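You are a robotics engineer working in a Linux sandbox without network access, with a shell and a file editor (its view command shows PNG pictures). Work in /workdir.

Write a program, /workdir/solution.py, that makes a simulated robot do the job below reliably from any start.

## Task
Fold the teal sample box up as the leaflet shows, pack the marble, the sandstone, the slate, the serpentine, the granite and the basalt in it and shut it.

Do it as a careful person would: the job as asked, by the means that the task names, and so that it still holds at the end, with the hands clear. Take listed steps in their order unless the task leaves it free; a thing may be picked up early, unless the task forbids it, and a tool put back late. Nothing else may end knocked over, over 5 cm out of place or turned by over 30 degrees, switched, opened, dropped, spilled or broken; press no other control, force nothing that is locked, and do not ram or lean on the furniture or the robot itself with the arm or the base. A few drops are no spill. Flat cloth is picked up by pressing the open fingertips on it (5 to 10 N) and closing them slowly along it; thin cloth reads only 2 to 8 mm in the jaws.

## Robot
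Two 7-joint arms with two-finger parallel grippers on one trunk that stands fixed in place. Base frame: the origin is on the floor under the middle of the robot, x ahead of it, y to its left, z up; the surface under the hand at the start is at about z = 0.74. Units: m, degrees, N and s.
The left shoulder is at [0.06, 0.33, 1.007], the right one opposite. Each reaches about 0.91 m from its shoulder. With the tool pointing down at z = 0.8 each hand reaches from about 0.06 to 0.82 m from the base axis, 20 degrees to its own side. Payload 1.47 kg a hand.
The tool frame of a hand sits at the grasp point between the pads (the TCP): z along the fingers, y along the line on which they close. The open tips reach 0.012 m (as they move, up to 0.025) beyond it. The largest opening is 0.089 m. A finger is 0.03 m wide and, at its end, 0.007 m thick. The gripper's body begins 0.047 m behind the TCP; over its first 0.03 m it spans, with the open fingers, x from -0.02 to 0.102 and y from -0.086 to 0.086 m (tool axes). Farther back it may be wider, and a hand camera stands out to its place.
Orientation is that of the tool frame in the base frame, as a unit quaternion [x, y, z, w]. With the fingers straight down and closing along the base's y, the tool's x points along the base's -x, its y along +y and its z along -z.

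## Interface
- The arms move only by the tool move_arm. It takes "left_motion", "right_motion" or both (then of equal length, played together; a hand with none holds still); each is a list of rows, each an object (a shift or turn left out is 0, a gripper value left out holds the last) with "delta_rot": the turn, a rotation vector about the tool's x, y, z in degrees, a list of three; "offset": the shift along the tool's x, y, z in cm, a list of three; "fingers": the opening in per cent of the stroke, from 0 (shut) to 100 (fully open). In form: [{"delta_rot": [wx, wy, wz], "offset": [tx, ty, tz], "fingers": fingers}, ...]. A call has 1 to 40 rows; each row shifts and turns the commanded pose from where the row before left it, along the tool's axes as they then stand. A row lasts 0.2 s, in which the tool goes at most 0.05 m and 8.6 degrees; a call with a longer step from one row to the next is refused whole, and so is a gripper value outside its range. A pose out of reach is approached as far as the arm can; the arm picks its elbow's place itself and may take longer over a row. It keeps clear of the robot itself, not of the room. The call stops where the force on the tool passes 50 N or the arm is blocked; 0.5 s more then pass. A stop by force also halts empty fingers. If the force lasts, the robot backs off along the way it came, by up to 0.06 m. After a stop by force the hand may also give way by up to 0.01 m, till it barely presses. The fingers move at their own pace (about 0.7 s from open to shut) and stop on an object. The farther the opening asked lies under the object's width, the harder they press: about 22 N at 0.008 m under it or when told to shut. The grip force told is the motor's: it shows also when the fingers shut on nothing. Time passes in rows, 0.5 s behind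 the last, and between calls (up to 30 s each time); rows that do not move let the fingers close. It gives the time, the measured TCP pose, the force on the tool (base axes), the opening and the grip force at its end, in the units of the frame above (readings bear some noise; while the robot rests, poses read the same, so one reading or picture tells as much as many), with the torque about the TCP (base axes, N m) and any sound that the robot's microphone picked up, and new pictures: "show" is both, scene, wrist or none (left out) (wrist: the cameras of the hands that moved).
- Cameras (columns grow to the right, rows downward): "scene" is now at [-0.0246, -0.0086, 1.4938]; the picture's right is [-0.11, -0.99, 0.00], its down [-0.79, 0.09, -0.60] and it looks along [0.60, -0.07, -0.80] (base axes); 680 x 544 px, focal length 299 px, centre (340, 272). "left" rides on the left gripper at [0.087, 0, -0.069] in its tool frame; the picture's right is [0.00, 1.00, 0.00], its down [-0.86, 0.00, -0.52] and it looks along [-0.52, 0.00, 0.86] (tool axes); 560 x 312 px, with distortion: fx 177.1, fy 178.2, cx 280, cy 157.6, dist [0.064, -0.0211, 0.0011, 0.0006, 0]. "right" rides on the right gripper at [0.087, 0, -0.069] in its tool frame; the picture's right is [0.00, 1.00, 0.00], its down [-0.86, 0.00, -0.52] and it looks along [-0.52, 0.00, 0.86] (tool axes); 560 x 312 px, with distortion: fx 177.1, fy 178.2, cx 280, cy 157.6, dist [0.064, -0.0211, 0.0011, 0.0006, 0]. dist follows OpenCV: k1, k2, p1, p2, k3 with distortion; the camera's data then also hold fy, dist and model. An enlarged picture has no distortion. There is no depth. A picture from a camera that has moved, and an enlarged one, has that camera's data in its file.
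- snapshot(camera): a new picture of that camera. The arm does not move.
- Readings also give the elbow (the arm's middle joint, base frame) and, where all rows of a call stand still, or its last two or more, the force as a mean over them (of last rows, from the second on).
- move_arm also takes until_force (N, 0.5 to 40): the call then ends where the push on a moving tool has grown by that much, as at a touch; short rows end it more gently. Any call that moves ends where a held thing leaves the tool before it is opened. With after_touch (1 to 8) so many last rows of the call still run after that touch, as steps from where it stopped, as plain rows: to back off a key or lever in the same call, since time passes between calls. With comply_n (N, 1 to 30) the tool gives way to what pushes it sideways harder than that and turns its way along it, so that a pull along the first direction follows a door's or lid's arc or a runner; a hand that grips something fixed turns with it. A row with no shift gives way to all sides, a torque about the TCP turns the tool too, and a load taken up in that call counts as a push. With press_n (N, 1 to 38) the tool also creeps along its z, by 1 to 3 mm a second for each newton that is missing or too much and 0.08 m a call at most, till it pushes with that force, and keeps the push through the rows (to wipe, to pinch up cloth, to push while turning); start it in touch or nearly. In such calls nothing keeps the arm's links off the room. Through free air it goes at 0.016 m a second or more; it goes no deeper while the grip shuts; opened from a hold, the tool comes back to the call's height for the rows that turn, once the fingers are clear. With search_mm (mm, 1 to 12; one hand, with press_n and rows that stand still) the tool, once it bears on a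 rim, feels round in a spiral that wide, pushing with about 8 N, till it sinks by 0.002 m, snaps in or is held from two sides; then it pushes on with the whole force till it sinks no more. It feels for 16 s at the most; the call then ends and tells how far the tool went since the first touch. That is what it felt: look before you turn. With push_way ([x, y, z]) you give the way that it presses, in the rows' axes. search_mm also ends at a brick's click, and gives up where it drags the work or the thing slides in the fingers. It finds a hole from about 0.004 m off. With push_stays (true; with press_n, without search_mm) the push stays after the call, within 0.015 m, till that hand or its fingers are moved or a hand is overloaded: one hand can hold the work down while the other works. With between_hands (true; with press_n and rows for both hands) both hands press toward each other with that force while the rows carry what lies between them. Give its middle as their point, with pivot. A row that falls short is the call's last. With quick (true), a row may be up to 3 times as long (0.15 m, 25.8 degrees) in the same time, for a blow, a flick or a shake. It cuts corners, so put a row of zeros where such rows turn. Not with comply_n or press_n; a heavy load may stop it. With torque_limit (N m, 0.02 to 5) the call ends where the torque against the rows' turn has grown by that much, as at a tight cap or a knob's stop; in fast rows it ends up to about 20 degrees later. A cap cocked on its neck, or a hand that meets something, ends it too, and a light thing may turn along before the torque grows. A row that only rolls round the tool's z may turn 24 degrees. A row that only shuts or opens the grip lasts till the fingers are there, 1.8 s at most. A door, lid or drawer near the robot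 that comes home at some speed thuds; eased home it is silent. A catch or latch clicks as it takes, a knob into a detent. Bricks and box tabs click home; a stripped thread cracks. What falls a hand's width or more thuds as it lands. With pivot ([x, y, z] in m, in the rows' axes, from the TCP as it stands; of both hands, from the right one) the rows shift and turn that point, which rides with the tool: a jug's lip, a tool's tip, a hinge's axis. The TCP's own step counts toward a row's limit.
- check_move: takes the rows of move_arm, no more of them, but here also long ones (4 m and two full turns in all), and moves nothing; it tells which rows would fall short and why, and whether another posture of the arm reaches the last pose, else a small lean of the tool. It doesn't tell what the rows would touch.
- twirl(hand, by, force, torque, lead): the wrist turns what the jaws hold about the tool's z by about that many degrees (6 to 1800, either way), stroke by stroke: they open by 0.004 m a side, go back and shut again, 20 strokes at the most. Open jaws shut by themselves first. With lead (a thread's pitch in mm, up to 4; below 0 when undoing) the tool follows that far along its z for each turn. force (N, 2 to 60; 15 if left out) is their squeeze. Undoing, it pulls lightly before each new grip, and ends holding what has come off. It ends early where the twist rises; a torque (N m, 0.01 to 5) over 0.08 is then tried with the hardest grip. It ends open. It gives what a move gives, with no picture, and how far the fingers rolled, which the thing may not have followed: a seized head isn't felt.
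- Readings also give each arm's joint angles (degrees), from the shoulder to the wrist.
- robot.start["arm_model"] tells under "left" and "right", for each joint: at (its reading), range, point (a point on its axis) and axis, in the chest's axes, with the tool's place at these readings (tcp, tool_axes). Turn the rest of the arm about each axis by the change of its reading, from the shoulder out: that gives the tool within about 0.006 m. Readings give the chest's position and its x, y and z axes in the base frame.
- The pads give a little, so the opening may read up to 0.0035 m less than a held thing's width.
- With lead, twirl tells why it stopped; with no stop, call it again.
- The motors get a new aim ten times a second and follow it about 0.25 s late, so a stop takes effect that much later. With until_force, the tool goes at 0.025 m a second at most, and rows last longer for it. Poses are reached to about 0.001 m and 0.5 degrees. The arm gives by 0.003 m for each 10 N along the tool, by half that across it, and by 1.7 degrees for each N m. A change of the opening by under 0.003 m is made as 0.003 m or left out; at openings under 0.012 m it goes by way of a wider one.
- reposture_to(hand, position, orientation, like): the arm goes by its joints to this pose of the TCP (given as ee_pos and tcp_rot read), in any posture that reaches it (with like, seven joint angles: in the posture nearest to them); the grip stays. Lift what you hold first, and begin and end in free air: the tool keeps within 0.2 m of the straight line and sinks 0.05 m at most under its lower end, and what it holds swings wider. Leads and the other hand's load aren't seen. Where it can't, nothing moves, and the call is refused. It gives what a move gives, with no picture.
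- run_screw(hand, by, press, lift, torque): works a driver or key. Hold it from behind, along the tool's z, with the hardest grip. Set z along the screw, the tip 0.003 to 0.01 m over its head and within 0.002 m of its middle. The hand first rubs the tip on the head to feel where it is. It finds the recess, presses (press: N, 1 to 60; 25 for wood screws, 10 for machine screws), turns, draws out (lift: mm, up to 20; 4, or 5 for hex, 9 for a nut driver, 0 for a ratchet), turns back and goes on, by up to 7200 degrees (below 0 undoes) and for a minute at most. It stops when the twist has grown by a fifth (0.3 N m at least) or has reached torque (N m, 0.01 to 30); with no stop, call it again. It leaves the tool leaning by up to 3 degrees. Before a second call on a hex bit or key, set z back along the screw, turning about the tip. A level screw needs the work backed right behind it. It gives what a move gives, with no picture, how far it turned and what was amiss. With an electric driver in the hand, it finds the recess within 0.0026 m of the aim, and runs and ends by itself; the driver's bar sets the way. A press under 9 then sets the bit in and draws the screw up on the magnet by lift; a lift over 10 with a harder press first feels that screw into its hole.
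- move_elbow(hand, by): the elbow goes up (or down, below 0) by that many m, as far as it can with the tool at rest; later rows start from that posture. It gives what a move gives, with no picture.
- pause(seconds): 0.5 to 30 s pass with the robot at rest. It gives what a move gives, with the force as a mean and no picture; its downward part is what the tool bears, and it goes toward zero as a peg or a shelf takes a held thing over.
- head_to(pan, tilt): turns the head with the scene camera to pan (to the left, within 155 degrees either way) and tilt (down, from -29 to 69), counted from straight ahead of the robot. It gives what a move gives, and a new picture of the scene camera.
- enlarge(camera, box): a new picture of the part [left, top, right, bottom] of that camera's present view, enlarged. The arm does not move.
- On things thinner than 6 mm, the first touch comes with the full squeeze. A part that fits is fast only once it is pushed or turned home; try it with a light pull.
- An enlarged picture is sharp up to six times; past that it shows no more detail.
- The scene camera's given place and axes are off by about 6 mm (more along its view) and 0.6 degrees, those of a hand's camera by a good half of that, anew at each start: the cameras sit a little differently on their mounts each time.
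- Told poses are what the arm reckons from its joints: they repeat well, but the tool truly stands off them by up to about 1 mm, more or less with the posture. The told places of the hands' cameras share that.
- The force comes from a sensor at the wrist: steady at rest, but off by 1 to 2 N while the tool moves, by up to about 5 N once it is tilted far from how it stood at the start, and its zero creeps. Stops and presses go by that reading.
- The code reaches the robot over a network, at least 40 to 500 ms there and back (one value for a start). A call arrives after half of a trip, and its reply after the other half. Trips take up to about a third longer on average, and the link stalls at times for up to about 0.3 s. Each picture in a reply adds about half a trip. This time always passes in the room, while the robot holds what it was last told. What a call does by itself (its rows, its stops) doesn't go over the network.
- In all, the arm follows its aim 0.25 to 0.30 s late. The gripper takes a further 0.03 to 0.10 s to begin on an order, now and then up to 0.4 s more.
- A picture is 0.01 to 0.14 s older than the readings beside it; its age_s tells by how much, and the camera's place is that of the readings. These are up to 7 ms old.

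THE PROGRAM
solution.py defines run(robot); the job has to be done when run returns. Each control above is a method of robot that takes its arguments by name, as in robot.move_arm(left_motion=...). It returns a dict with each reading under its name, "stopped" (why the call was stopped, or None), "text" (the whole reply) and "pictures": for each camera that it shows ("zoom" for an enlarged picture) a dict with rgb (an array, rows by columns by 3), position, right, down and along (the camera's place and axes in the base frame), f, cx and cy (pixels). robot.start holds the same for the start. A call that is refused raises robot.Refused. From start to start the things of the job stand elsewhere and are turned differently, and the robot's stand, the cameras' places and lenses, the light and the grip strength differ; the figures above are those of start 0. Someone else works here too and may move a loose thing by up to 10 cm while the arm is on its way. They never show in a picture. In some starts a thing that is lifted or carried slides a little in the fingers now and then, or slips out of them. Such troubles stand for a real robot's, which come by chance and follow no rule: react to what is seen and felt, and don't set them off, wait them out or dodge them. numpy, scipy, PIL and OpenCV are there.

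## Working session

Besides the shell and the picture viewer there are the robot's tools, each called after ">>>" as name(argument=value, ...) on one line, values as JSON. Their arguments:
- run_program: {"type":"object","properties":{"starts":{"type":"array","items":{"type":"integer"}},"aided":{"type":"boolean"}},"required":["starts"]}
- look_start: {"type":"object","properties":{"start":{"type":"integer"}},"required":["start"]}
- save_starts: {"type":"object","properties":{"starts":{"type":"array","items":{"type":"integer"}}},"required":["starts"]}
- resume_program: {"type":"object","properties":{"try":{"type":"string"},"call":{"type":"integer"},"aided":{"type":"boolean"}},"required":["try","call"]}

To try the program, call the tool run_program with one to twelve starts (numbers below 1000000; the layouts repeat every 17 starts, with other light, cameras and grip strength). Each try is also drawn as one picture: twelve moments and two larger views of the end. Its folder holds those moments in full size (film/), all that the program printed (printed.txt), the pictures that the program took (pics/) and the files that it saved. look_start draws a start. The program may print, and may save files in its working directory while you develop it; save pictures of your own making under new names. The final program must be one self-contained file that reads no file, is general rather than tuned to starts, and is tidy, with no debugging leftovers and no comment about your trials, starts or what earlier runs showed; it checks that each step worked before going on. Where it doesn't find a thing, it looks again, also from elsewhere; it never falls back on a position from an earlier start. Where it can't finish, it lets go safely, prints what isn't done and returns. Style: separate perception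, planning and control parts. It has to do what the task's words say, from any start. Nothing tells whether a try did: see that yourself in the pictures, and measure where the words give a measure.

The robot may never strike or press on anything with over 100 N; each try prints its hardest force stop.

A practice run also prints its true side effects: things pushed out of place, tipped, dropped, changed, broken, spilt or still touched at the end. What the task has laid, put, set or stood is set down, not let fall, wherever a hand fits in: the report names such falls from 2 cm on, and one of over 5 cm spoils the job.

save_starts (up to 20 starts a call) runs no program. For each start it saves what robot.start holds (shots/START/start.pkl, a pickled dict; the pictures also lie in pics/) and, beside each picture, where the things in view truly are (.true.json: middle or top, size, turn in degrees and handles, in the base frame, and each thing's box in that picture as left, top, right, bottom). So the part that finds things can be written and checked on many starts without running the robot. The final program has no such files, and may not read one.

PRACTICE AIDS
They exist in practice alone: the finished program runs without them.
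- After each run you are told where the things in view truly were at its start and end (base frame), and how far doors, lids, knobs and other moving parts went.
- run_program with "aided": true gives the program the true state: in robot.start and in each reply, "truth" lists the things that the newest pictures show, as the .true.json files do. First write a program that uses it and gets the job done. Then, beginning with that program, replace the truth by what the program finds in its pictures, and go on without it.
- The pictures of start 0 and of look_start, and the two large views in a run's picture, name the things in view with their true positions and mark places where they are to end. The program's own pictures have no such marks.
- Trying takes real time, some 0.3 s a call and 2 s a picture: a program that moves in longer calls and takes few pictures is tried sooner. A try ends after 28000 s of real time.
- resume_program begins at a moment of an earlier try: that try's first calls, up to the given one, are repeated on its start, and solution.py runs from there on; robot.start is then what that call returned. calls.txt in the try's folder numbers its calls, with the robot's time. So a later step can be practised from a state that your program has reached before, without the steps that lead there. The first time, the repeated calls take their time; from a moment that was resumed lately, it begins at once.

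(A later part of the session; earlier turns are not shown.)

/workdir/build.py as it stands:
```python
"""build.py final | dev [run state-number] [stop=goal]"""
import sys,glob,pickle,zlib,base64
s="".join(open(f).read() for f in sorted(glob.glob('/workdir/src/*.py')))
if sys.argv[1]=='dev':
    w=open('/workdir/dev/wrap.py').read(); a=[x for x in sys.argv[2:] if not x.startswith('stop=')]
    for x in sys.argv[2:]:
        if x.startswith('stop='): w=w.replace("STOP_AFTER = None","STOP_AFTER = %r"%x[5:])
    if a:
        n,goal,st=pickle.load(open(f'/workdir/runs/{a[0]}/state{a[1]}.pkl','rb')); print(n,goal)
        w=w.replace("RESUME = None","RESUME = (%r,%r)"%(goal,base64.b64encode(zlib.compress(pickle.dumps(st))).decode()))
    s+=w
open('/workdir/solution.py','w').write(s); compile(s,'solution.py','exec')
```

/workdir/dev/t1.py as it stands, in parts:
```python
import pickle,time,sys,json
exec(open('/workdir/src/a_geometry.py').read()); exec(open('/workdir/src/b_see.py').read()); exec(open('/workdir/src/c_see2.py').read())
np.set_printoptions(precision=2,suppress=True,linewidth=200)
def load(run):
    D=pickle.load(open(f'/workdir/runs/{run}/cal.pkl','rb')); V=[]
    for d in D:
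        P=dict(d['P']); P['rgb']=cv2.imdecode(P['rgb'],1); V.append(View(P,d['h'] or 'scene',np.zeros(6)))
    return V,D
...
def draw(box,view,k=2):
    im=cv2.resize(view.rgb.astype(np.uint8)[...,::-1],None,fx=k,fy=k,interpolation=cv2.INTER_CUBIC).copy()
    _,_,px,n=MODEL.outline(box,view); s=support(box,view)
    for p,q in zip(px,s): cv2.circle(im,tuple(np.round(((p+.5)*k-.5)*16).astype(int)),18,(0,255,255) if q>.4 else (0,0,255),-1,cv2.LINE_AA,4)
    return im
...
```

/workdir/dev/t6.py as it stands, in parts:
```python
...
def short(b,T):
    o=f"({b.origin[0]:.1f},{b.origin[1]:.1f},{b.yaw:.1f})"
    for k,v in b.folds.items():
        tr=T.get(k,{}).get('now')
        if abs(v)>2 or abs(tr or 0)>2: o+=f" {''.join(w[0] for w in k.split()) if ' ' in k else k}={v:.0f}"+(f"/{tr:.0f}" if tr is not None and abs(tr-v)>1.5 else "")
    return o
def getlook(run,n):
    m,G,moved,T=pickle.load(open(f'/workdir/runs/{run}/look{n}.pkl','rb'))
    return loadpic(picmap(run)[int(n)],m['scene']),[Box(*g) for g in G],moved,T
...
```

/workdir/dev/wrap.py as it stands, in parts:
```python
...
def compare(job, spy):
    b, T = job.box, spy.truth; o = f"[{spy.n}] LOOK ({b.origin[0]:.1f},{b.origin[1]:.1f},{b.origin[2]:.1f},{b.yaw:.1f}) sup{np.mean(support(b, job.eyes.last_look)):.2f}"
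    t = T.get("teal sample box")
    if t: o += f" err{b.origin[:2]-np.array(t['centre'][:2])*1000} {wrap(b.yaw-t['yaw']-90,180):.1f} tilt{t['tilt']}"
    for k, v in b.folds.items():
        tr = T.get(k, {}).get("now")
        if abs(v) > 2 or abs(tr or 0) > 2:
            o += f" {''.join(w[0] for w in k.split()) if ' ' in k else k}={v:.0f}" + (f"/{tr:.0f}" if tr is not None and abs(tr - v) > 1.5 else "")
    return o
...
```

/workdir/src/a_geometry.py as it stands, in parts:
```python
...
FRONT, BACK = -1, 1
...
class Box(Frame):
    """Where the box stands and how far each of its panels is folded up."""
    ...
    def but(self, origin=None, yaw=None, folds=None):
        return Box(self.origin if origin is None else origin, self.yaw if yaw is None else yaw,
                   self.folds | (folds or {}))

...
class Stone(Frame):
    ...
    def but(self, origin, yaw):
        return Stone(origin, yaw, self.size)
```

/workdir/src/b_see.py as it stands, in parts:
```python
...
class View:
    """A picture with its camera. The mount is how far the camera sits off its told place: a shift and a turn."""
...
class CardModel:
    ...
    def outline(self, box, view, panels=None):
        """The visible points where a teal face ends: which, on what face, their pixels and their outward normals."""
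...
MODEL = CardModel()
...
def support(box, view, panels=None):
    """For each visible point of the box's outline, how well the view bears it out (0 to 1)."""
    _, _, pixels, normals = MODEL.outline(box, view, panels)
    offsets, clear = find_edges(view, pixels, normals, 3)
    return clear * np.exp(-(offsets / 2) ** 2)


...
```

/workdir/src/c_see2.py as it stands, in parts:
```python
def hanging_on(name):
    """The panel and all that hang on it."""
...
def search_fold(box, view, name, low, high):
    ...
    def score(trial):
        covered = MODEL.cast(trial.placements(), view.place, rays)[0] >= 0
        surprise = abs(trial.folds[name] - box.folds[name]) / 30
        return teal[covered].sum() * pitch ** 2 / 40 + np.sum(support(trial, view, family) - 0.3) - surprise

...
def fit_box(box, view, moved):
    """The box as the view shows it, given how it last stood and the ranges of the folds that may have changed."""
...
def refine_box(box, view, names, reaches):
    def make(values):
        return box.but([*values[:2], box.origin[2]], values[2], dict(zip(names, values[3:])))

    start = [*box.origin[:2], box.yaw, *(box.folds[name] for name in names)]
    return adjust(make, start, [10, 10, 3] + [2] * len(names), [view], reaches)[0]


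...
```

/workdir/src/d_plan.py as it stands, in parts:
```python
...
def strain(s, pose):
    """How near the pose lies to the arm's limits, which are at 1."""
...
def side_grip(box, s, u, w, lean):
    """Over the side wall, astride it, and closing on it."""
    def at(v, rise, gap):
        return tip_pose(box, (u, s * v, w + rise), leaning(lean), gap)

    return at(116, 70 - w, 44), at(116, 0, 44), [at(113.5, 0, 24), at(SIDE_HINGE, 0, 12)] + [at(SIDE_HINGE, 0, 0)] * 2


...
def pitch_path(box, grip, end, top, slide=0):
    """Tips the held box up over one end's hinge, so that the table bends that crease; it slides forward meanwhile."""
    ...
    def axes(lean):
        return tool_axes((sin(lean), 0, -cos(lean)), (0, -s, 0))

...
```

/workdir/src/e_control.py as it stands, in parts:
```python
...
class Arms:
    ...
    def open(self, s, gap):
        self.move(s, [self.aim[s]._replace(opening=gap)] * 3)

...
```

View /workdir/v/a.png

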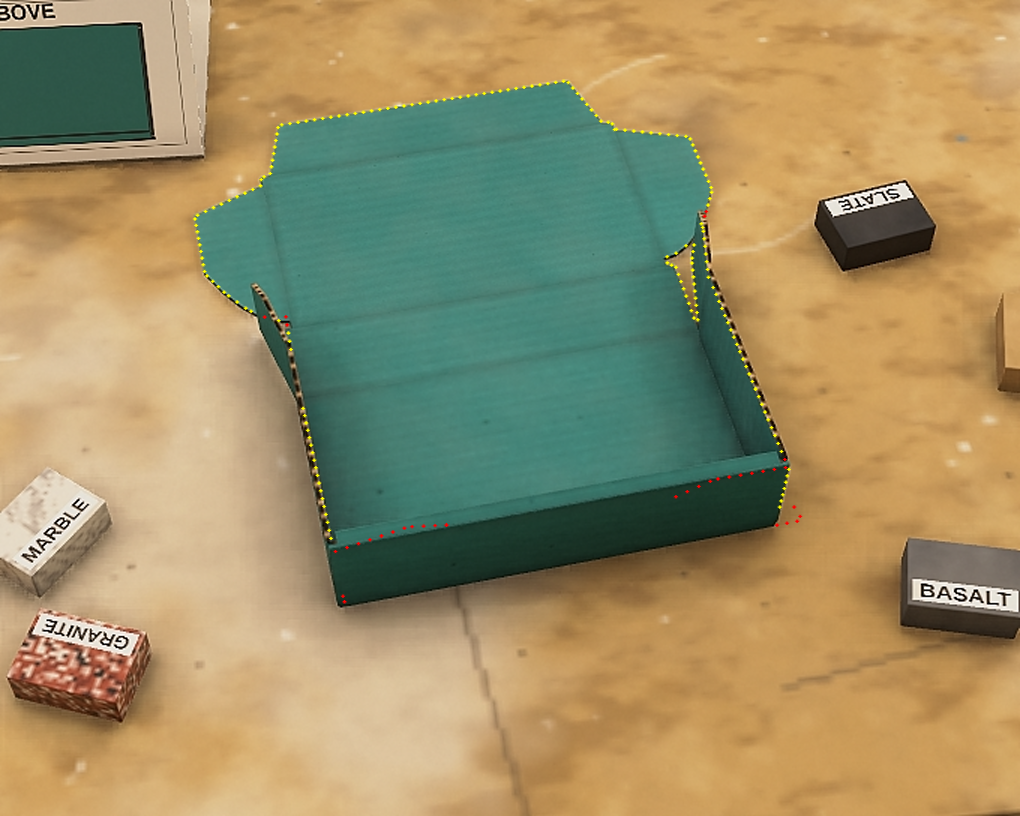

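```bash
cd /workdir && cat > dev/t7.py <<'E'
exec(open('/workdir/dev/t6.py').read().split('if __name__')[0])
v,G,moved,T=getlook('050_start0',167)
b=refine_box(G[0],v,[],(10,6,3)); print(short(b,T))
fam=hanging_on('front wall')
for f in (50,58,66,74,82,86,89.5):
    t=b.but(folds={'front wall':f}); s=support(t,v,fam); print(f,len(s),s.sum().round(1),support(t,v).mean().round(2),(support(t,v)-.3).sum().round(1))
cv2.imwrite('/workdir/v/a.png',draw(b,v,1.5)[400:700,250:900])
E
python3 dev/t7.py
```

```text
Traceback (most recent call last):
  File "/workdir/dev/t7.py", line 1, in <module>
    exec(open('/workdir/dev/t6.py').read().split('if __name__')[0])
    ~~~~^^^^^^^^^^^^^^^^^^^^^^^^^^^^^^^^^^^^^^^^^^^^^^^^^^^^^^^^^^^
  File "<string>", line 2
    exec(open('/workdir/dev/t1.py').read().split('
                                                 ^
SyntaxError: unterminated string literal (detected at line 2)
```

View /workdir/v/a.png

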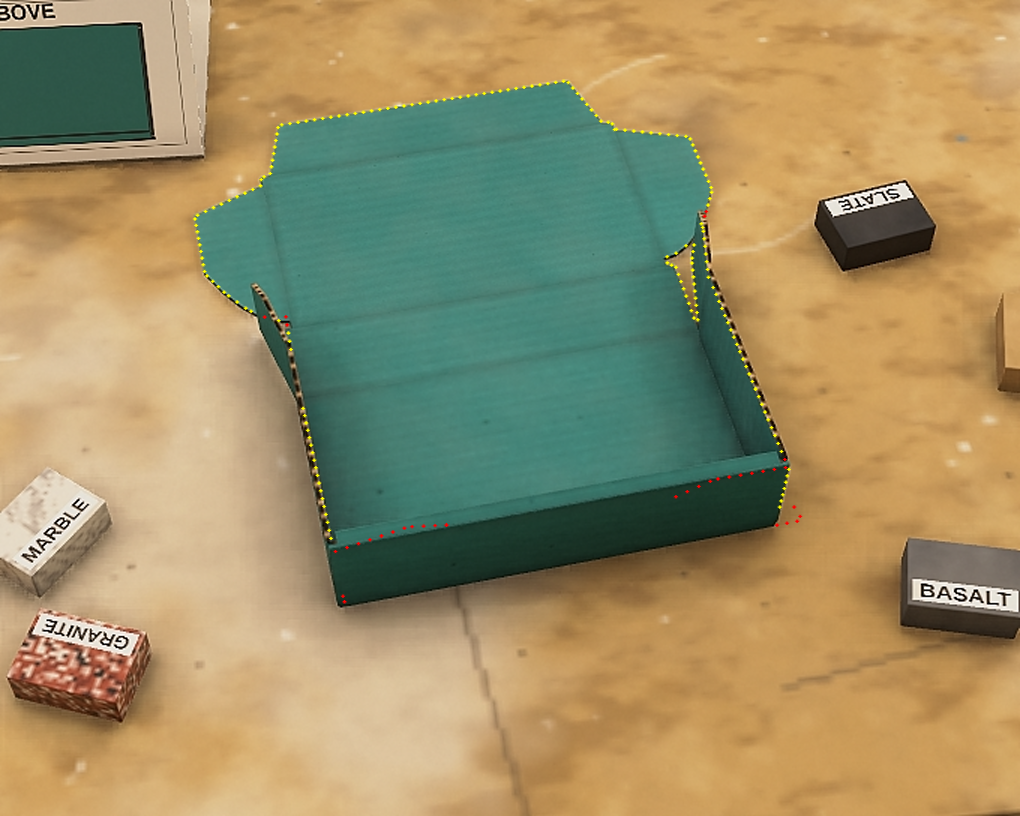

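```bash
cd /workdir && cat > dev/L.py <<'E'
import pickle,time,sys,json,glob,os
for f in ('a_geometry','b_see','c_see2','d_plan'): exec(open(f'/workdir/src/{f}.py').read())
np.set_printoptions(precision=2,suppress=True,linewidth=200)
def loadpic(f,mount=np.zeros(6),cam='scene'):
    P=json.load(open(f.replace('.png','.json'))); P['rgb']=cv2.imread(f)[...,::-1].copy(); return View(P,cam,mount)
def draw(box,view,k=2):
    im=cv2.resize(view.rgb.astype(np.uint8)[...,::-1],None,fx=k,fy=k,interpolation=cv2.INTER_CUBIC).copy()
    _,_,px,n=MODEL.outline(box,view); s=support(box,view)
    for p,q in zip(px,s): cv2.circle(im,tuple(np.round(((p+.5)*k-.5)*16).astype(int)),18,(0,255,255) if q>.4 else (0,0,255),-1,cv2.LINE_AA,4)
    return im
def picmap(run):
    calls=[l.split() for l in open(f'/workdir/runs/{run}/calls.txt')]
    z=[int(c[0]) for c in calls if len(c)>3 and c[3]=='enlarge']; P=sorted(glob.glob(f'/workdir/runs/{run}/pics/*_zoom.png'),key=lambda f:int(os.path.basename(f).split('_')[0]))
    return dict(zip(z[::-1],P[::-1]))
def short(b,T):
    o=f"({b.origin[0]:.1f},{b.origin[1]:.1f},{b.yaw:.1f})"
    for k,v in b.folds.items():
        tr=T.get(k,{}).get('now')
        if abs(v)>2 or abs(tr or 0)>2: o+=f" {''.join(w[0] for w in k.split()) if ' ' in k else k}={v:.0f}"+(f"/{tr:.0f}" if tr is not None and abs(tr-v)>1.5 else "")
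    return o
def getlook(run,n):
    m,G,moved,T=pickle.load(open(f'/workdir/runs/{run}/look{n}.pkl','rb'))
    return loadpic(picmap(run)[int(n)],m['scene']),[Box(*g) for g in G],moved,T
E
cat > dev/t6.py <<'E'
"""t6.py run N... : replay looks"""
exec(open('/workdir/dev/L.py').read())
run=sys.argv[1]; ims=[]
for n in sys.argv[2:]:
    v,G,moved,T=getlook(run,n); t=time.time()
    for g in G:
        b=fit_box(g,v,moved)
        if b: break
    print(n,b and short(b,T),b and round(float(support(b,v).mean()),2),round(time.time()-t,1))
    ims.append(draw(b or G[0],v,1.3 if len(sys.argv)<4 else 1))
cv2.imwrite('/workdir/v/a.png',np.hstack(ims[:2]))
E
sed -i '1s/.*/exec(open("\/workdir\/dev\/L.py").read())/' dev/t7.py; python3 dev/t7.py
```

```text
(543.9,-88.7,6.3) fw=90 wt=86/81 iw=94 bw=6 lid=-6 ls=85 lfe=97 lbe=2 rs=84/89 rfe=91 rbe=-13
50 57 0.0 0.46 50.1
58 5 0.3 0.56 66.1
66 63 4.4 0.47 51.8
74 64 5.8 0.48 52.8
82 61 7.2 0.51 59.9
86 62 10.5 0.53 64.4
89.5 60 13.0 0.55 67.7
```

View /workdir/v/a.png

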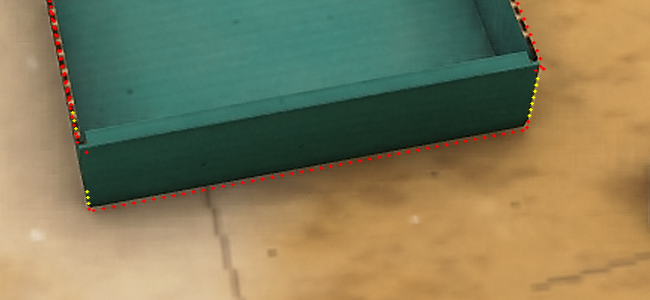

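```bash
cd /workdir && sed -i 's/np.sum(support(trial, view, family) - 0.3)/np.sum(support(trial, view) - 0.3)/' src/c_see2.py && python3 dev/t6.py 050_start0 167 108 126 && python3 build.py dev
```

```text
167 (546.2,-89.6,6.5) fw=91 wt=84/81 iw=105 bw=4 lid=-4 ls=85 lfe=97 lbe=2 lw=-2 rs=89 rfe=91 rbe=-13 0.85 1.2
108 (536.4,-88.5,5.7) bw=6 lid=-6 ls=85 lfe=102 lbe=3 rs=83/86 rfe=3/-12 0.85 0.5
126 (540.0,-88.1,6.8) fw=2 bw=6 lid=-6 ls=85 lfe=101 lbe=3 rs=83/86 rfe=93/88 rbe=-10 0.85 0.5
```

>>> run_program(starts=[0], aided=true)

```text
start 0: the program ran to its end; ended at 536 s after 226 calls; force stops 0; side effects: none; picture: runs/051_start0/film.png
truly, at the start (base frame, m): teal sample box middle [0.529, -0.088, 0.741], turned -84.0 degrees; marble middle [0.521, 0.16, 0.75], turned -40.0 degrees; teal sample box inside top [0.531, -0.088, 0.743], turned -84.0 degrees; sandstone middle [0.584, -0.371, 0.75], turned -15.0 degrees; slate middle [0.697, -0.277, 0.75], turned 101.0 degrees; serpentine middle [0.545, 0.295, 0.75], turned 49.0 degrees; granite middle [0.441, 0.14, 0.75], turned 69.0 degrees; basalt middle [0.435, -0.288, 0.75], turned -105.0 degrees; teal sample box left front ear middle [0.422, 0.038, 0.741], turned to -0.0 degrees (shut 90.0, open 0.0); teal sample box left side middle [0.514, 0.048, 0.741], turned to 0.0 degrees (shut 90.0, open 0.0); teal sample box right side middle [0.545, -0.224, 0.741], turned to 0.0 degrees (shut 90.0, open 0.0); teal sample box right back ear middle [0.636, -0.214, 0.741], turned to 0.0 degrees (shut 90.0, open 0.0); teal sample box right front ear middle [0.453, -0.234, 0.741], turned to -0.0 degrees (shut 90.0, open 0.0); teal sample box left back ear middle [0.605, 0.059,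 0.741], turned to 0.0 degrees (shut 90.0, open 0.0); teal sample box front wall middle [0.438, -0.098, 0.741], turned to -0.0 degrees (shut 90.0, open 0.0); teal sample box wall top middle [0.409, -0.102, 0.741], turned to -0.0 degrees (shut 90.0, open 0.0)
truly, at the end (base frame, m): teal sample box middle [0.493, -0.095, 0.786], turned -84.0 degrees; marble middle [0.521, 0.16, 0.75], turned -40.0 degrees; teal sample box inside top [0.495, -0.095, 0.786], turned -84.0 degrees; sandstone middle [0.584, -0.371, 0.75], turned -15.0 degrees; slate middle [0.698, -0.357, 0.75], turned 101.0 degrees; serpentine middle [0.545, 0.295, 0.75], turned 49.0 degrees; granite middle [0.441, 0.14, 0.75], turned 69.0 degrees; basalt middle [0.435, -0.288, 0.75], turned -105.0 degrees; teal sample box right front ear middle [0.471, -0.18, 0.847], turned to 89.6 degrees (shut 90.0, open 0.0); teal sample box right side middle [0.521, -0.204, 0.805], turned to 90.4 degrees (shut 90.0, open 0.0); teal sample box front wall middle [0.461, -0.099, 0.85], turned to 89.5 degrees (shut 90.0, open 0.0); teal sample box wall top middle [0.48, -0.096, 0.867], turned to 81.4 degrees (shut 90.0, open 0.0); teal sample box inner wall middle [0.467, -0.098, 0.846], turned to 97.7 degrees (shut 90.0, open 0.0); teal sample box right back ear middle [0.565, -0.171, 0.763], turned to 90.4 degrees (shut 90.0, open 0.0)
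truly, parts that move: teal sample box left front ear turns from 90 (shut) to 0 (open) degrees: -0 at the start, -27.9 to 160.5 on the way, 89.6 at the end; teal sample box left side turns from 90 (shut) to 0 (open) degrees: 0 at the start, 0 to 146.5 on the way, 89.9 at the end; teal sample box right side turns from 90 (shut) to 0 (open) degrees: 0 at the start, 0 to 146.2 on the way, 90.4 at the end; teal sample box right back ear turns from 90 (shut) to 0 (open) degrees: 0 at the start, -27.7 to 159.7 on the way, 90.4 at the end; teal sample box right front ear turns from 90 (shut) to 0 (open) degrees: -0 at the start, -27.8 to 159.6 on the way, 89.6 at the end; teal sample box left back ear turns from 90 (shut) to 0 (open) degrees: 0 at the start, -27.9 to 159.7 on the way, 91.7 at the end; teal sample box front wall turns from 90 (shut) to 0 (open) degrees: -0 at the start, -0 to 91.1 on the way, 89.5 at the end; teal sample box wall top turns from 90 (shut) to 0 (open) degrees: -0 at the start, -0 to 97 on the way, 81.4 at the end
Not done: folding the back wall (the box does not look as it should). Not packed: marble, sandstone, slate, serpentine, granite, basalt. The box is not shut.
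```

```bash
cd /workdir && grep -v "park\|let_go\|paus" runs/051_start0/log.txt | cut -c1-200 | grep "LOOK\|==\|STONES" ; grep -v "paus" runs/051_start0/log.txt | cut -c1-200 | tail -14
```

```text
[25] LOOK (529.8,-87.2,739.5,6.5) sup0.99 err[0.8 0.8] 0.5 tilt0
[27] STONES marb[0.3 1. ]0 sand[0.7 0.3]-0 slat[ 2. -0.]0 serp[-0.   1.3]-0 gran[0.3 0.7]-0 basa[ 1.3 -0. ]0
[27] == folding the right side (29s)
[50] LOOK (530.7,-86.9,739.5,6.5) sup0.94 err[0.7 1.1] 0.5 tilt0 rs=85 rfe=-0/-12 rbe=-11
[50] == folding the left side (68s)
[73] LOOK (533.1,-89.1,739.5,6.1) sup0.86 err[0.1 0.9] 0.1 tilt0 ls=87 rs=85 rfe=1/-12 rbe=-12
[73] == folding the left front ear (110s)
[90] LOOK (532.6,-88.9,739.5,6.1) sup0.91 err[0.6 1.1] 0.1 tilt0 ls=84 lfe=94 rs=85 rfe=1/-12 rbe=-12
[90] == folding the right front ear (144s)
[107] LOOK (533.2,-88.6,739.5,6.1) sup0.94 err[1.2 0.4] 0.1 tilt0 ls=85 lfe=93 rs=85 rfe=92 rbe=-12
[107] == folding the front wall (172s)
[119] LOOK (533.9,-89.3,739.5,6.1) sup0.95 err[0.9 0.7] 0.1 tilt0 fw=24 ls=86 lfe=92 rs=84 rfe=91 rbe=-13
[119] == locking the front wall (191s)
[148] LOOK (538.0,-89.5,739.5,5.3) sup0.82 err[1.  0.5] 0.3 tilt0 fw=92 wt=84/81 iw=93 ls=86 lfe=92 rs=89 rfe=91/90 rbe=-12
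[148] == bringing the back of the box within reach (254s)
[148] == folding the left back ear (254s)
[165] LOOK (537.3,-89.6,739.5,5.3) sup0.81 err[1.3 0.4] 0.3 tilt0 fw=91 wt=84/81 iw=93 ls=86 lfe=92 lbe=95 rs=90 rfe=91/90 rbe=-12
[165] == folding the right back ear (283s)
[182] LOOK (537.3,-90.0,739.5,5.2) sup0.83 err[1.3 1. ] 0.2 tilt0 fw=90 wt=84/81 iw=93 ls=87 lfe=92 lbe=95 rs=90 rfe=91/90 rbe=93
[184] STONES marb[0.3 1. ]0 sand[0.7 0.3]-0 slat[ 2. -0.]0 serp[-0.   1.3]-0 gran[0.3 0.7]-0 basa[ 1.3 -0. ]0
[184] == setting the marble aside (312s)
[184] == setting the sandstone aside (312s)
[184] == setting the slate aside (313s)
[201] LOOK (537.2,-89.9,739.5,5.2) sup0.83 err[1.2 1.1] 0.2 tilt0 fw=90 wt=84/81 iw=93 ls=87 lfe=92 lbe=95 rs=90 rfe=91/90 rbe=94
[201] == setting the serpentine aside (327s)
[201] == setting the granite aside (327s)
[201] == setting the basalt aside (327s)
[201] == folding the back wall (327s)
[213] LOOK (513.2,-92.3,739.5,6.0) sup0.81 err[1.2 0.7] 0.0 tilt0 fw=89 wt=84/81 iw=93/98 bw=25 ls=87 lfe=92 lbe=94 rs=90 rfe=91/90 rbe=89/85
[206] move pitch | r20 [  43.9 -112.3   42.3] F[2.4 0.2 8.3] g2.9 ## right hand out of reach, approached as far as the arm can: row 20 (row 20: the arm is stretched; short by 0.003 m and 3.0 degrees)
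[208] move pitch | r20 [  43.6 -112.1   42.2] F[ 3.2  0.  10.3] g2.9 ## right hand out of reach, approached as far as the arm can: row 1 (row 1: the arm is stretched; short by 0.007 m and 3.0 degrees)
[209] move let_go | r3 [  43.  -112.2   41.9] F[-0.4 -0.3  0.9] g18.0
[210] move park | r3 [  40.8 -111.4   69.7] F[-0.3 -0.1  0.4] g18.0 ## right hand out of reach, approached as far as the arm can: row 1 (row 1: the arm is stretched; short by 0.01 m and 0.0 degrees)
[211] move park | r9 [-212.2 -361.3  234.9] F[ 0.2 -1.2  0.1] g0.0
[213] LOOK (513.2,-92.3,739.5,6.0) sup0.81 err[1.2 0.7] 0.0 tilt0 fw=89 wt=84/81 iw=93/98 bw=25 ls=87 lfe=92 lbe=94 rs=90 rfe=91/90 rbe=89/85
[214] move approach | r10 [  30.  -115.9   69.8] F[-0.9 -3.5  0.9] g43.7
[216] move grip_sides | r3 [  29.9 -115.5   35.7] F[-1.1 -3.5  0.4] g43.7
[217] move grip_sides | r4 [  30.3 -111.    36.6] F[-0.6 -3.2  1.8] g3.2
[218] move pitch | r20 [  62.3 -111.3   39.3] F[0.6 1.2 4.2] g2.9 ## right hand out of reach, approached as far as the arm can: row 20 (row 20: the arm is stretched; short by 0.003 m and 3.0 degrees)
[220] move pitch | r20 [  61.8 -111.3   39.3] F[2.2 0.2 6.1] g3.2 ## right hand out of reach, approached as far as the arm can: row 1 (row 1: the arm is stretched; short by 0.005 m and 2.0 degrees)
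[221] move let_go | r3 [  61.4 -111.1   38.8] F[-0.3  0.1  0.4] g18.0
[222] move park | r3 [  59.1 -111.5   68.8] F[ 0.1  0.2 -0.2] g18.0 ## right hand out of reach, approached as far as the arm can: row 1 (row 1: the arm is stretched; short by 0.011 m and 0.0 degrees)
[223] move park | r9 [-191.6 -359.8  236.9] F[-0.  -1.2  0.4] g0.0
```

View /workdir/runs/051_start0/film.png

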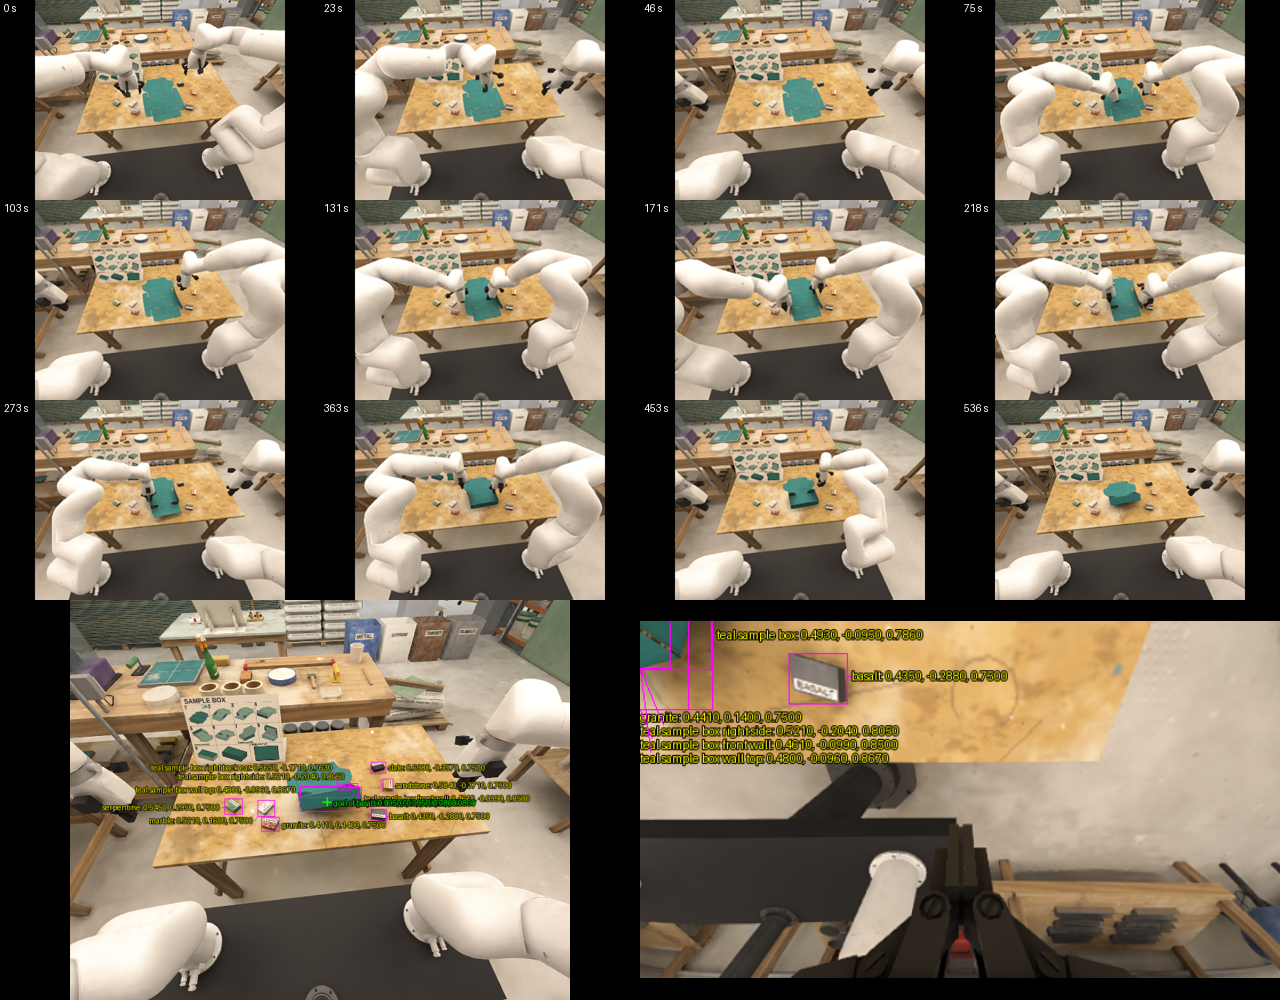

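```bash
cd /workdir && cat > dev/t7.py <<'E'
exec(open("/workdir/dev/L.py").read())
box=Box((537.2,-89.9,739.5),5.2)
for s in (1,-1):
  for slide in range(0,121,20):
    p=pitch_path(box,side_grip(box,s,30,36,55)[2][-1],BACK,95,slide)
    print(s,slide,round(strain(s,p[0]),2),round(strain(s,p[-1]),2),p[-1].place,p[-1].axes[:,2])
E
python3 dev/t7.py; cat dev/kin.py | head -70; grep -n "def pitch" -A25 dev/steps.py
```

```text
1 0 0 1.36 [646.69  32.03 794.47] [-0.64 -0.06 -0.77]
1 20 0 1.16 [626.78  30.21 794.47] [-0.64 -0.06 -0.77]
1 40 0 0.97 [606.86  28.4  794.47] [-0.64 -0.06 -0.77]
1 60 0 0.77 [586.94  26.59 794.47] [-0.64 -0.06 -0.77]
1 80 0 0.58 [567.02  24.77 794.47] [-0.64 -0.06 -0.77]
1 100 0 0.39 [547.1   22.96 794.47] [-0.64 -0.06 -0.77]
1 120 0 0.2 [527.19  21.15 794.47] [-0.64 -0.06 -0.77]
-1 0 0 1.14 [ 666.9  -190.06  794.47] [-0.64 -0.06 -0.77]
-1 20 0 0.92 [ 646.99 -191.87  794.47] [-0.64 -0.06 -0.77]
-1 40 0 0.7 [ 627.07 -193.68  794.47] [-0.64 -0.06 -0.77]
-1 60 0 0.48 [ 607.15 -195.49  794.47] [-0.64 -0.06 -0.77]
-1 80 0 0.26 [ 587.23 -197.31  794.47] [-0.64 -0.06 -0.77]
-1 100 0 0.04 [ 567.32 -199.12  794.47] [-0.64 -0.06 -0.77]
-1 120 0 0 [ 547.4  -200.93  794.47] [-0.64 -0.06 -0.77]
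class Kin:
    def __init__(s,start,h,model=None):
        m=(model or start["arm_model"])[h]
        C=np.array(start["chest axes"]).T; c=np.array(start["chest position"])
        s.q0=np.radians(m["at"]); s.lim=np.radians(m["range"])
        s.pt=np.array(m["point"])@C.T+c; s.ax=np.array(m["axis"])@C.T; s.ax/=np.linalg.norm(s.ax,axis=1)[:,None]
        s.tcp=C@np.array(m["tcp"])+c; s.R0=Rot.from_matrix(C@np.array(m["tool_axes"]).T).as_matrix()
        s.K=np.array([[[0,-a[2],a[1]],[a[2],0,-a[0]],[-a[1],a[0],0]] for a in s.ax]); s.K2=s.K@s.K
    def fk(s,q):
        R=np.eye(3); t=np.zeros(3); P=np.zeros((7,3)); A=np.zeros((7,3)); d=q-s.q0
        Rs=np.eye(3)+np.sin(d)[:,None,None]*s.K+(1-np.cos(d))[:,None,None]*s.K2
        for i in range(7):
            P[i]=R@s.pt[i]+t; A[i]=R@s.ax[i]
            R=R@Rs[i]; t=P[i]-R@s.pt[i]
        return R@s.tcp+t,R@s.R0,P,A
    def ik(s,p,R,q,it=60,margin=0.05,pull=None):
        R=R.as_matrix() if hasattr(R,"as_matrix") else R
        q=np.array(q,float); lo=s.lim[:,0]+margin; hi=s.lim[:,1]-margin
        for k in range(it):
            x,M,P,A=s.fk(q)
            e=np.r_[p-x,0.3*cv2.Rodrigues(R@M.T)[0].ravel()]
            if np.linalg.norm(e)<2e-4 and (pull is None or k>12): return q,True
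            J=np.vstack([np.cross(A,x-P).T,0.3*A.T])
            Ji=J.T@np.linalg.inv(J@J.T+1e-4*np.eye(6))
            dq=Ji@e
            if pull is not None and k<=12: dq+=(np.eye(7)-Ji@J)@(0.3*(pull-q))
            q=np.clip(q+dq*min(1,0.4/(np.abs(dq).max()+1e-9)),lo,hi)
        return q,False
NAT={"left":np.radians([25,0,0,100,0,70,0]),"right":np.radians([25,0,0,100,0,70,0])}

START0={'arm_model': {'left': {'at': [26.43, -5.35, 2.2, 121.85, 0.17, 63.58, -151.4], 'range': [[-175.0, 175.0], [-116.0, 118.0], [-175.0, 175.0], [-3.0, 181.0], [-175.0, 175.0], [-95.0, 178.0], [-175.0, 175.0]], 'point': [[0.06, 0.33, 0.0], [0.06, 0.33, 0.0], [0.0355, 0.3422, 0.2917], [0.0814, 0.3171, 0.2966], [0.381, 0.154, 0.2131], [0.381, 0.154, 0.2131], [0.4477, 0.1178, 0.116]], 'axis': [[0.0, 0.0, -1.0], [0.445, 0.8955, 0.0], [0.0835, -0.0415, -0.9956], [0.479, 0.8778, 0.0036], [-0.7863, 0.4273, 0.4462], [0.4778, 0.8785, 0.0009], [0.0008, -0.0015, 1.0]], 'slides': [False, False, False, False, False, False, False], 'tcp': [0.4475, 0.118, -0.0338], 'tool_axes': [[-1.0, -0.0011, 0.0008], [-0.0011, 1.0, 0.0015], [-0.0008, 0.0015, -1.0]]}, 'right': {'at': [-70.48, 25.94, 87.59, 105.37, -26.9, 75.04, -155.77], 'range': [[-175.0, 175.0], [-116.0, 118.0], [-175.0, 175.0], [-3.0, 181.0], [-175.0, 175.0], [-95.0, 178.0], [-175.0, 175.0]], 'point': [[0.06, -0.33, 0.0], [0.06, -0.33, 0.0], [0.1028, -0.4508, 0.2635], [0.1529, -0.4351, 0.2625], [0.4853, -0.3239, 0.2416], [0.4853, -0.3239, 0.2416], [0.5548, -0.2926, 0.1448]], 'axis': [[0.0, 0.0, 1.0], [0.9425, 0.3341, 0.0], [0.1461, -0.4123, 0.8993], [-0.2606, 0.8609, 0.437], [0.8814, 0.3968, -0.2561], [-0.4106, 0.9118, -0.0004], [0.0021, 0.0005, -1.0]], 'slides': [False, False, False, False, False, False, False], 'tcp': [0.5551, -0.2926, -0.005], 'tool_axes':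 [[-1.0, -0.0003, -0.002], [-0.0003, 1.0, 0.0005], [0.0021, 0.0005, -1.0]]}}, 'chest axes': [[1.0, -0.0002, 0.0], [0.0002, 1.0, 0.0], [0.0, 0.0, 1.0]], 'chest position': [-0.0001, 0.0001, 1.0072]}
142:def pitch(g,B,h,pose,u,angs,rise=1.0):
143-    """turn about the table line at u; angle > 0 lifts the back"""
144-    p,R=pose; c=B.p(u,0,0); path=[]
145-    for a in angs:
146-        Q=Rot.from_rotvec(B.d(0,-1,0)*np.radians(a))
147-        path.append((c+Q.apply(p-c)+[0,0,rise*0.001*min(1,abs(a)/10)],Q*R,None))
148-    mv(g,h,path,step=0.02,ang=5)
149-def regrip(g,B,s,u=0,w=18,t=0):
150-    h=HAND[s]; R=lean(B,t)
151-    def P(v,gap): return G(B,(u,s*v,w),R,gap)
152-    mv(g,h,[(None,None,pct(14))]*2); mv(g,h,[P(111.5,14)],step=0.01); mv(g,h,[P(111.5,0),P(111.5,0),P(111.5,0)],step=0.003); st(g,B,"regrip",[h])
153-def raise_front(g,B,s=-1,v=20,t0=24):
154-    h=HAND[s]; R=outward(B,s)
155-    def P(a,w,gap=0): return G(B,(a-gap/2,s*v,w),R,gap)     # a: pad face of the inner finger
156-    mv(g,h,[P(-192,120),P(-192,25)])
157-    path=[P(-66.5-13.5-107*cd(th)-1.5*sd(th),107*sd(th)-19) for th in range(t0,91,4)]
158-    mv(g,h,path[:8],step=0.008); mv(g,h,path[8:],step=0.008); st(g,B,"up",[h])
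159-def pinch_front(g,B,s,v,tilt=15,w=16):
160-    h=HAND[s]; R=outward(B,s,tilt)
161-    def P(c,d,gap,f=None): return G(B,(c,s*(v+d*sd(tilt)),w+d*cd(tilt)),R,gap)[:2]+(pct(gap if f is None else f),)
162-    mv(g,h,[P(-55,70,46),P(-55,40,46)]); mv(g,h,[P(-55,0,46)],step=0.015); st(g,B,"down")
163-    for c,gap,f in ((-56,28,28),(-59,18,18),(-62,12,8),(-62.5,10,0)):
164-        mv(g,h,[P(c,0,gap,f)]*3,step=0.003); st(g,B,f"pinch{f}"); look(g,B,up=False)
165-def roll3(g,B,s=-1,v=15,t0=24,tilt=15):
166-    h=HAND[s]; R=outward(B,s,tilt)
167-    def P(u,w): return G(B,(u,s*(v+15),w),R,x=15.5)
--
188:def pitch(g,B,h,pose,u,angs,rise=1.0):
189-    p,R=pose; c=B.p(u,0,1.5); path=[]
190-    for a in angs:
191-        Q=Rot.from_rotvec(B.d(0,-1,0)*np.radians(a))
192-        path.append((c+Q.apply(p-c)+[0,0,rise*0.001*min(1,abs(a)/10)],Q*R,None))
193-    mv(g,h,path,step=0.02,ang=5)
194-def carry_box(g,B,h,B2,up=1.5):
195-    p,R=g.cmd[h]; Q=B2.R*B.R.inv(); p2=B2.o+Q.apply(p-B.o); z=np.array([0,0,up/1000])
196-    mv(g,h,[(p+z,R,None),(p2+z,Q*R,None),(p2,Q*R,None)],step=0.015,ang=3)
197-    B.o=B2.o.copy(); B.R=B2.R
198-SH={"left":np.array([.06,.33,1.007]),"right":np.array([.06,-.33,1.007])}
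199-def down_tool(h,p,ydir):
200-    x=np.cross(ydir,[0,0,-1.]); 
201-    if x@(p-SH[h])<0: x=-x
202-    return tool([0,0,-1],x)
203-def pack(g,B,h,pos,yaw,slot,width,slide=0):
204-    a=np.radians(yaw+(0 if width==55 else 90)); S=Box(pos,0); R=down_tool(h,S.o,[np.cos(a),np.sin(a),0])
205-    mv(g,h,[G(S,(0,0,170),R,width+16),G(S,(0,0,35),R,width+16)]); mv(g,h,[G(S,(0,0,6),R,width)[:2]+(None,)],step=0.015)
206-    mv(g,h,[(None,None,pct(width-12))]*3); gap=g.last[h+"_finger_gap"]*1000
207-    R2=down_tool(h,B.p(*slot,0),B.d(0,1,0) if width==55 else B.d(1,0,0))
208-    def P(w,du=0): return G(B,(slot[0]+du,slot[1],w),R2,width)[:2]+(None,)
209-    mv(g,h,[G(S,(0,0,170),R,width)[:2]+(None,),P(170,slide),P(70,slide)]); mv(g,h,[P(14,slide)],step=0.02); st(g,B,'low',[h])
210-    if slide: mv(g,h,[P(11,slide),P(11)],step=0.003)
211-    mv(g,h,[P(6)],until_force=4,step=0.002); st(g,B,f"set {gap:.1f}",[h])
212-    mv(g,h,[(None,None,pct(width+3.5))]*3+[P(30)],step=0.015); mv(g,h,[P(170),G(B,(0,(1 if h=="left" else -1)*260,170),R2,width)[:2]+(None,)])
213-def lidp(beta,eps,x,t=0):
```

```bash
cd /workdir && grep -n "" runs/051_start0/calls.txt | sed -n 200,208p; cat > solution.py <<'E'
def run(robot):
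    print(robot.start["text"][:1500])
    r=robot.check_move(right_motion=[{"offset":[0,0,0]}]); print(r["text"][:600])
    r=robot.check_move(right_motion=[{"offset":[0,0,-2]},{"offset":[0,0,-2]},{"offset":[0,0,-2]}]); print(r["text"][:600])
E
```

```text
200:200 470.8 s reposture_to
201:201 471.1 s enlarge
202:202 475.1 s move_arm
203:203 475.5 s enlarge
204:204 477.3 s move_arm
205:205 480.1 s move_arm
206:206 485.2 s move_arm
207:207 489.0 s pause
208:208 490.1 s move_arm
```

>>> resume_program(try="051_start0", call=206, aided=true)

```text
start 0: the program ran to its end; ended at 486 s after 2 calls; force stops 0; side effects: samplebox right side is still touched; picture: runs/052_start0/film.png
truly, at the start (base frame, m): teal sample box middle [0.529, -0.088, 0.741], turned -84.0 degrees; marble middle [0.521, 0.16, 0.75], turned -40.0 degrees; teal sample box inside top [0.531, -0.088, 0.743], turned -84.0 degrees; sandstone middle [0.584, -0.371, 0.75], turned -15.0 degrees; slate middle [0.697, -0.277, 0.75], turned 101.0 degrees; serpentine middle [0.545, 0.295, 0.75], turned 49.0 degrees; granite middle [0.441, 0.14, 0.75], turned 69.0 degrees; basalt middle [0.435, -0.288, 0.75], turned -105.0 degrees; teal sample box left front ear middle [0.422, 0.038, 0.741], turned to -0.0 degrees (shut 90.0, open 0.0); teal sample box left side middle [0.514, 0.048, 0.741], turned to 0.0 degrees (shut 90.0, open 0.0); teal sample box right side middle [0.545, -0.224, 0.741], turned to 0.0 degrees (shut 90.0, open 0.0); teal sample box right back ear middle [0.636, -0.214, 0.741], turned to 0.0 degrees (shut 90.0, open 0.0); teal sample box right front ear middle [0.453, -0.234, 0.741], turned to -0.0 degrees (shut 90.0, open 0.0); teal sample box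 left back ear middle [0.605, 0.059, 0.741], turned to 0.0 degrees (shut 90.0, open 0.0); teal sample box front wall middle [0.438, -0.098, 0.741], turned to -0.0 degrees (shut 90.0, open 0.0); teal sample box wall top middle [0.409, -0.102, 0.741], turned to -0.0 degrees (shut 90.0, open 0.0)
truly, at the end (base frame, m): teal sample box middle [0.526, -0.092, 0.782], turned -85.0 degrees; marble middle [0.521, 0.16, 0.75], turned -40.0 degrees; teal sample box inside top [0.528, -0.092, 0.782], turned -85.0 degrees; sandstone middle [0.584, -0.371, 0.75], turned -15.0 degrees; slate middle [0.698, -0.357, 0.75], turned 101.0 degrees; serpentine middle [0.545, 0.295, 0.75], turned 49.0 degrees; granite middle [0.441, 0.14, 0.75], turned 69.0 degrees; basalt middle [0.435, -0.288, 0.75], turned -105.0 degrees; teal sample box right back ear middle [0.598, -0.169, 0.764], turned to 90.2 degrees (shut 90.0, open 0.0); teal sample box right side middle [0.551, -0.202, 0.802], turned to 90.0 degrees (shut 90.0, open 0.0); teal sample box right lid wing middle [0.705, -0.202, 0.742], turned to 0.3 degrees (shut 90.0, open 0.0); teal sample box right front ear middle [0.498, -0.177, 0.841], turned to 89.6 degrees (shut 90.0, open 0.0); teal sample box back wall middle [0.604, -0.085, 0.741], turned to 37.7 degrees (shut 90.0, open 0.0); teal sample box wall top middle [0.507, -0.094, 0.862], turned to 81.4 degrees (shut 90.0, open 0.0); teal sample box inner wall middle [0.495, -0.095, 0.84], turned to 97.7 degrees (shut 90.0, open 0.0); teal sample box lid middle [0.69, -0.077, 0.742], turned to -0.1 degrees (shut 90.0, open 0.0)
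truly, parts that move: teal sample box left front ear turns from 90 (shut) to 0 (open) degrees: -0 at the start, -27.9 to 160.5 on the way, 89.6 at the end; teal sample box left side turns from 90 (shut) to 0 (open) degrees: 0 at the start, 0 to 146.5 on the way, 89.9 at the end; teal sample box right side turns from 90 (shut) to 0 (open) degrees: 0 at the start, 0 to 146.2 on the way, 90 at the end; teal sample box right back ear turns from 90 (shut) to 0 (open) degrees: 0 at the start, -27.7 to 159.7 on the way, 90.2 at the end; teal sample box right front ear turns from 90 (shut) to 0 (open) degrees: -0 at the start, -27.8 to 159.6 on the way, 89.6 at the end; teal sample box left back ear turns from 90 (shut) to 0 (open) degrees: 0 at the start, -27.9 to 159.7 on the way, 91.7 at the end; teal sample box front wall turns from 90 (shut) to 0 (open) degrees: -0 at the start, -0 to 91.1 on the way, 89.5 at the end; teal sample box wall top turns from 90 (shut) to 0 (open) degrees: -0 at the start, -0 to 97 on the way, 81.4 at the end
t: 485.2
left_ee_pos: [0.3609, 0.4696, 1.0001]
left_tcp_rot: [1.0, 0.0, 0.001, 0.0]
left_contact_force: [-0.4, 0.1, 0.6]
left_ft_torque: [-0.03, -0.04, 0.0]
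left_finger_gap: 0.0
left_gripper_force: 18.4
left_joint angles: [-4.4, -29.9, -17.2, 138.0, -8.9, 70.9, -16.4]
left_elbow: [-0.043, 0.3378, 1.2862]
right_ee_pos: [0.6063, -0.1963, 0.802]
right_tcp_rot: [0.949, 0.044, -0.312, 0.015]
right_contact_force: [2.4, 0.4, 8.3]
right_ft_torque: [0.03, -0.16, -0.09]
right_finger_gap: 0.0029
right_gripper_force: 18.9
right_joint angles: [19.3, 76.2, -32.4, 26.8, 31.5, 117.5, -0.3]
right_elbow: [0.3482, -0.2589, 1.0341]
right hand out of reach, approached as far as the arm can: row 20 (row 20: the arm is stretched; short by 0.003 m and 3.0 degrees)
right joints allow a turn about the tool's z of: [180.0, -180.0]
chest position: [-0.0002, 0.0001, 1.0072]
chest axes: [[1.0, -0.0001, 0.0001], [0.0001, 1.0, 0.0], [-0.0001, 0.0, 1.0]]
head pan, tilt: [-6.4, 52.8]
every row is in reach
right hand would fall short: row 1, 2, 3 (row 1: the arm is stretched; short by 0.018 m and 0.0 degrees; no clear posture reaches the last pose from here; it does with the tool turned by [19.0, -20.0, -13.0] degrees about the base axes)
```

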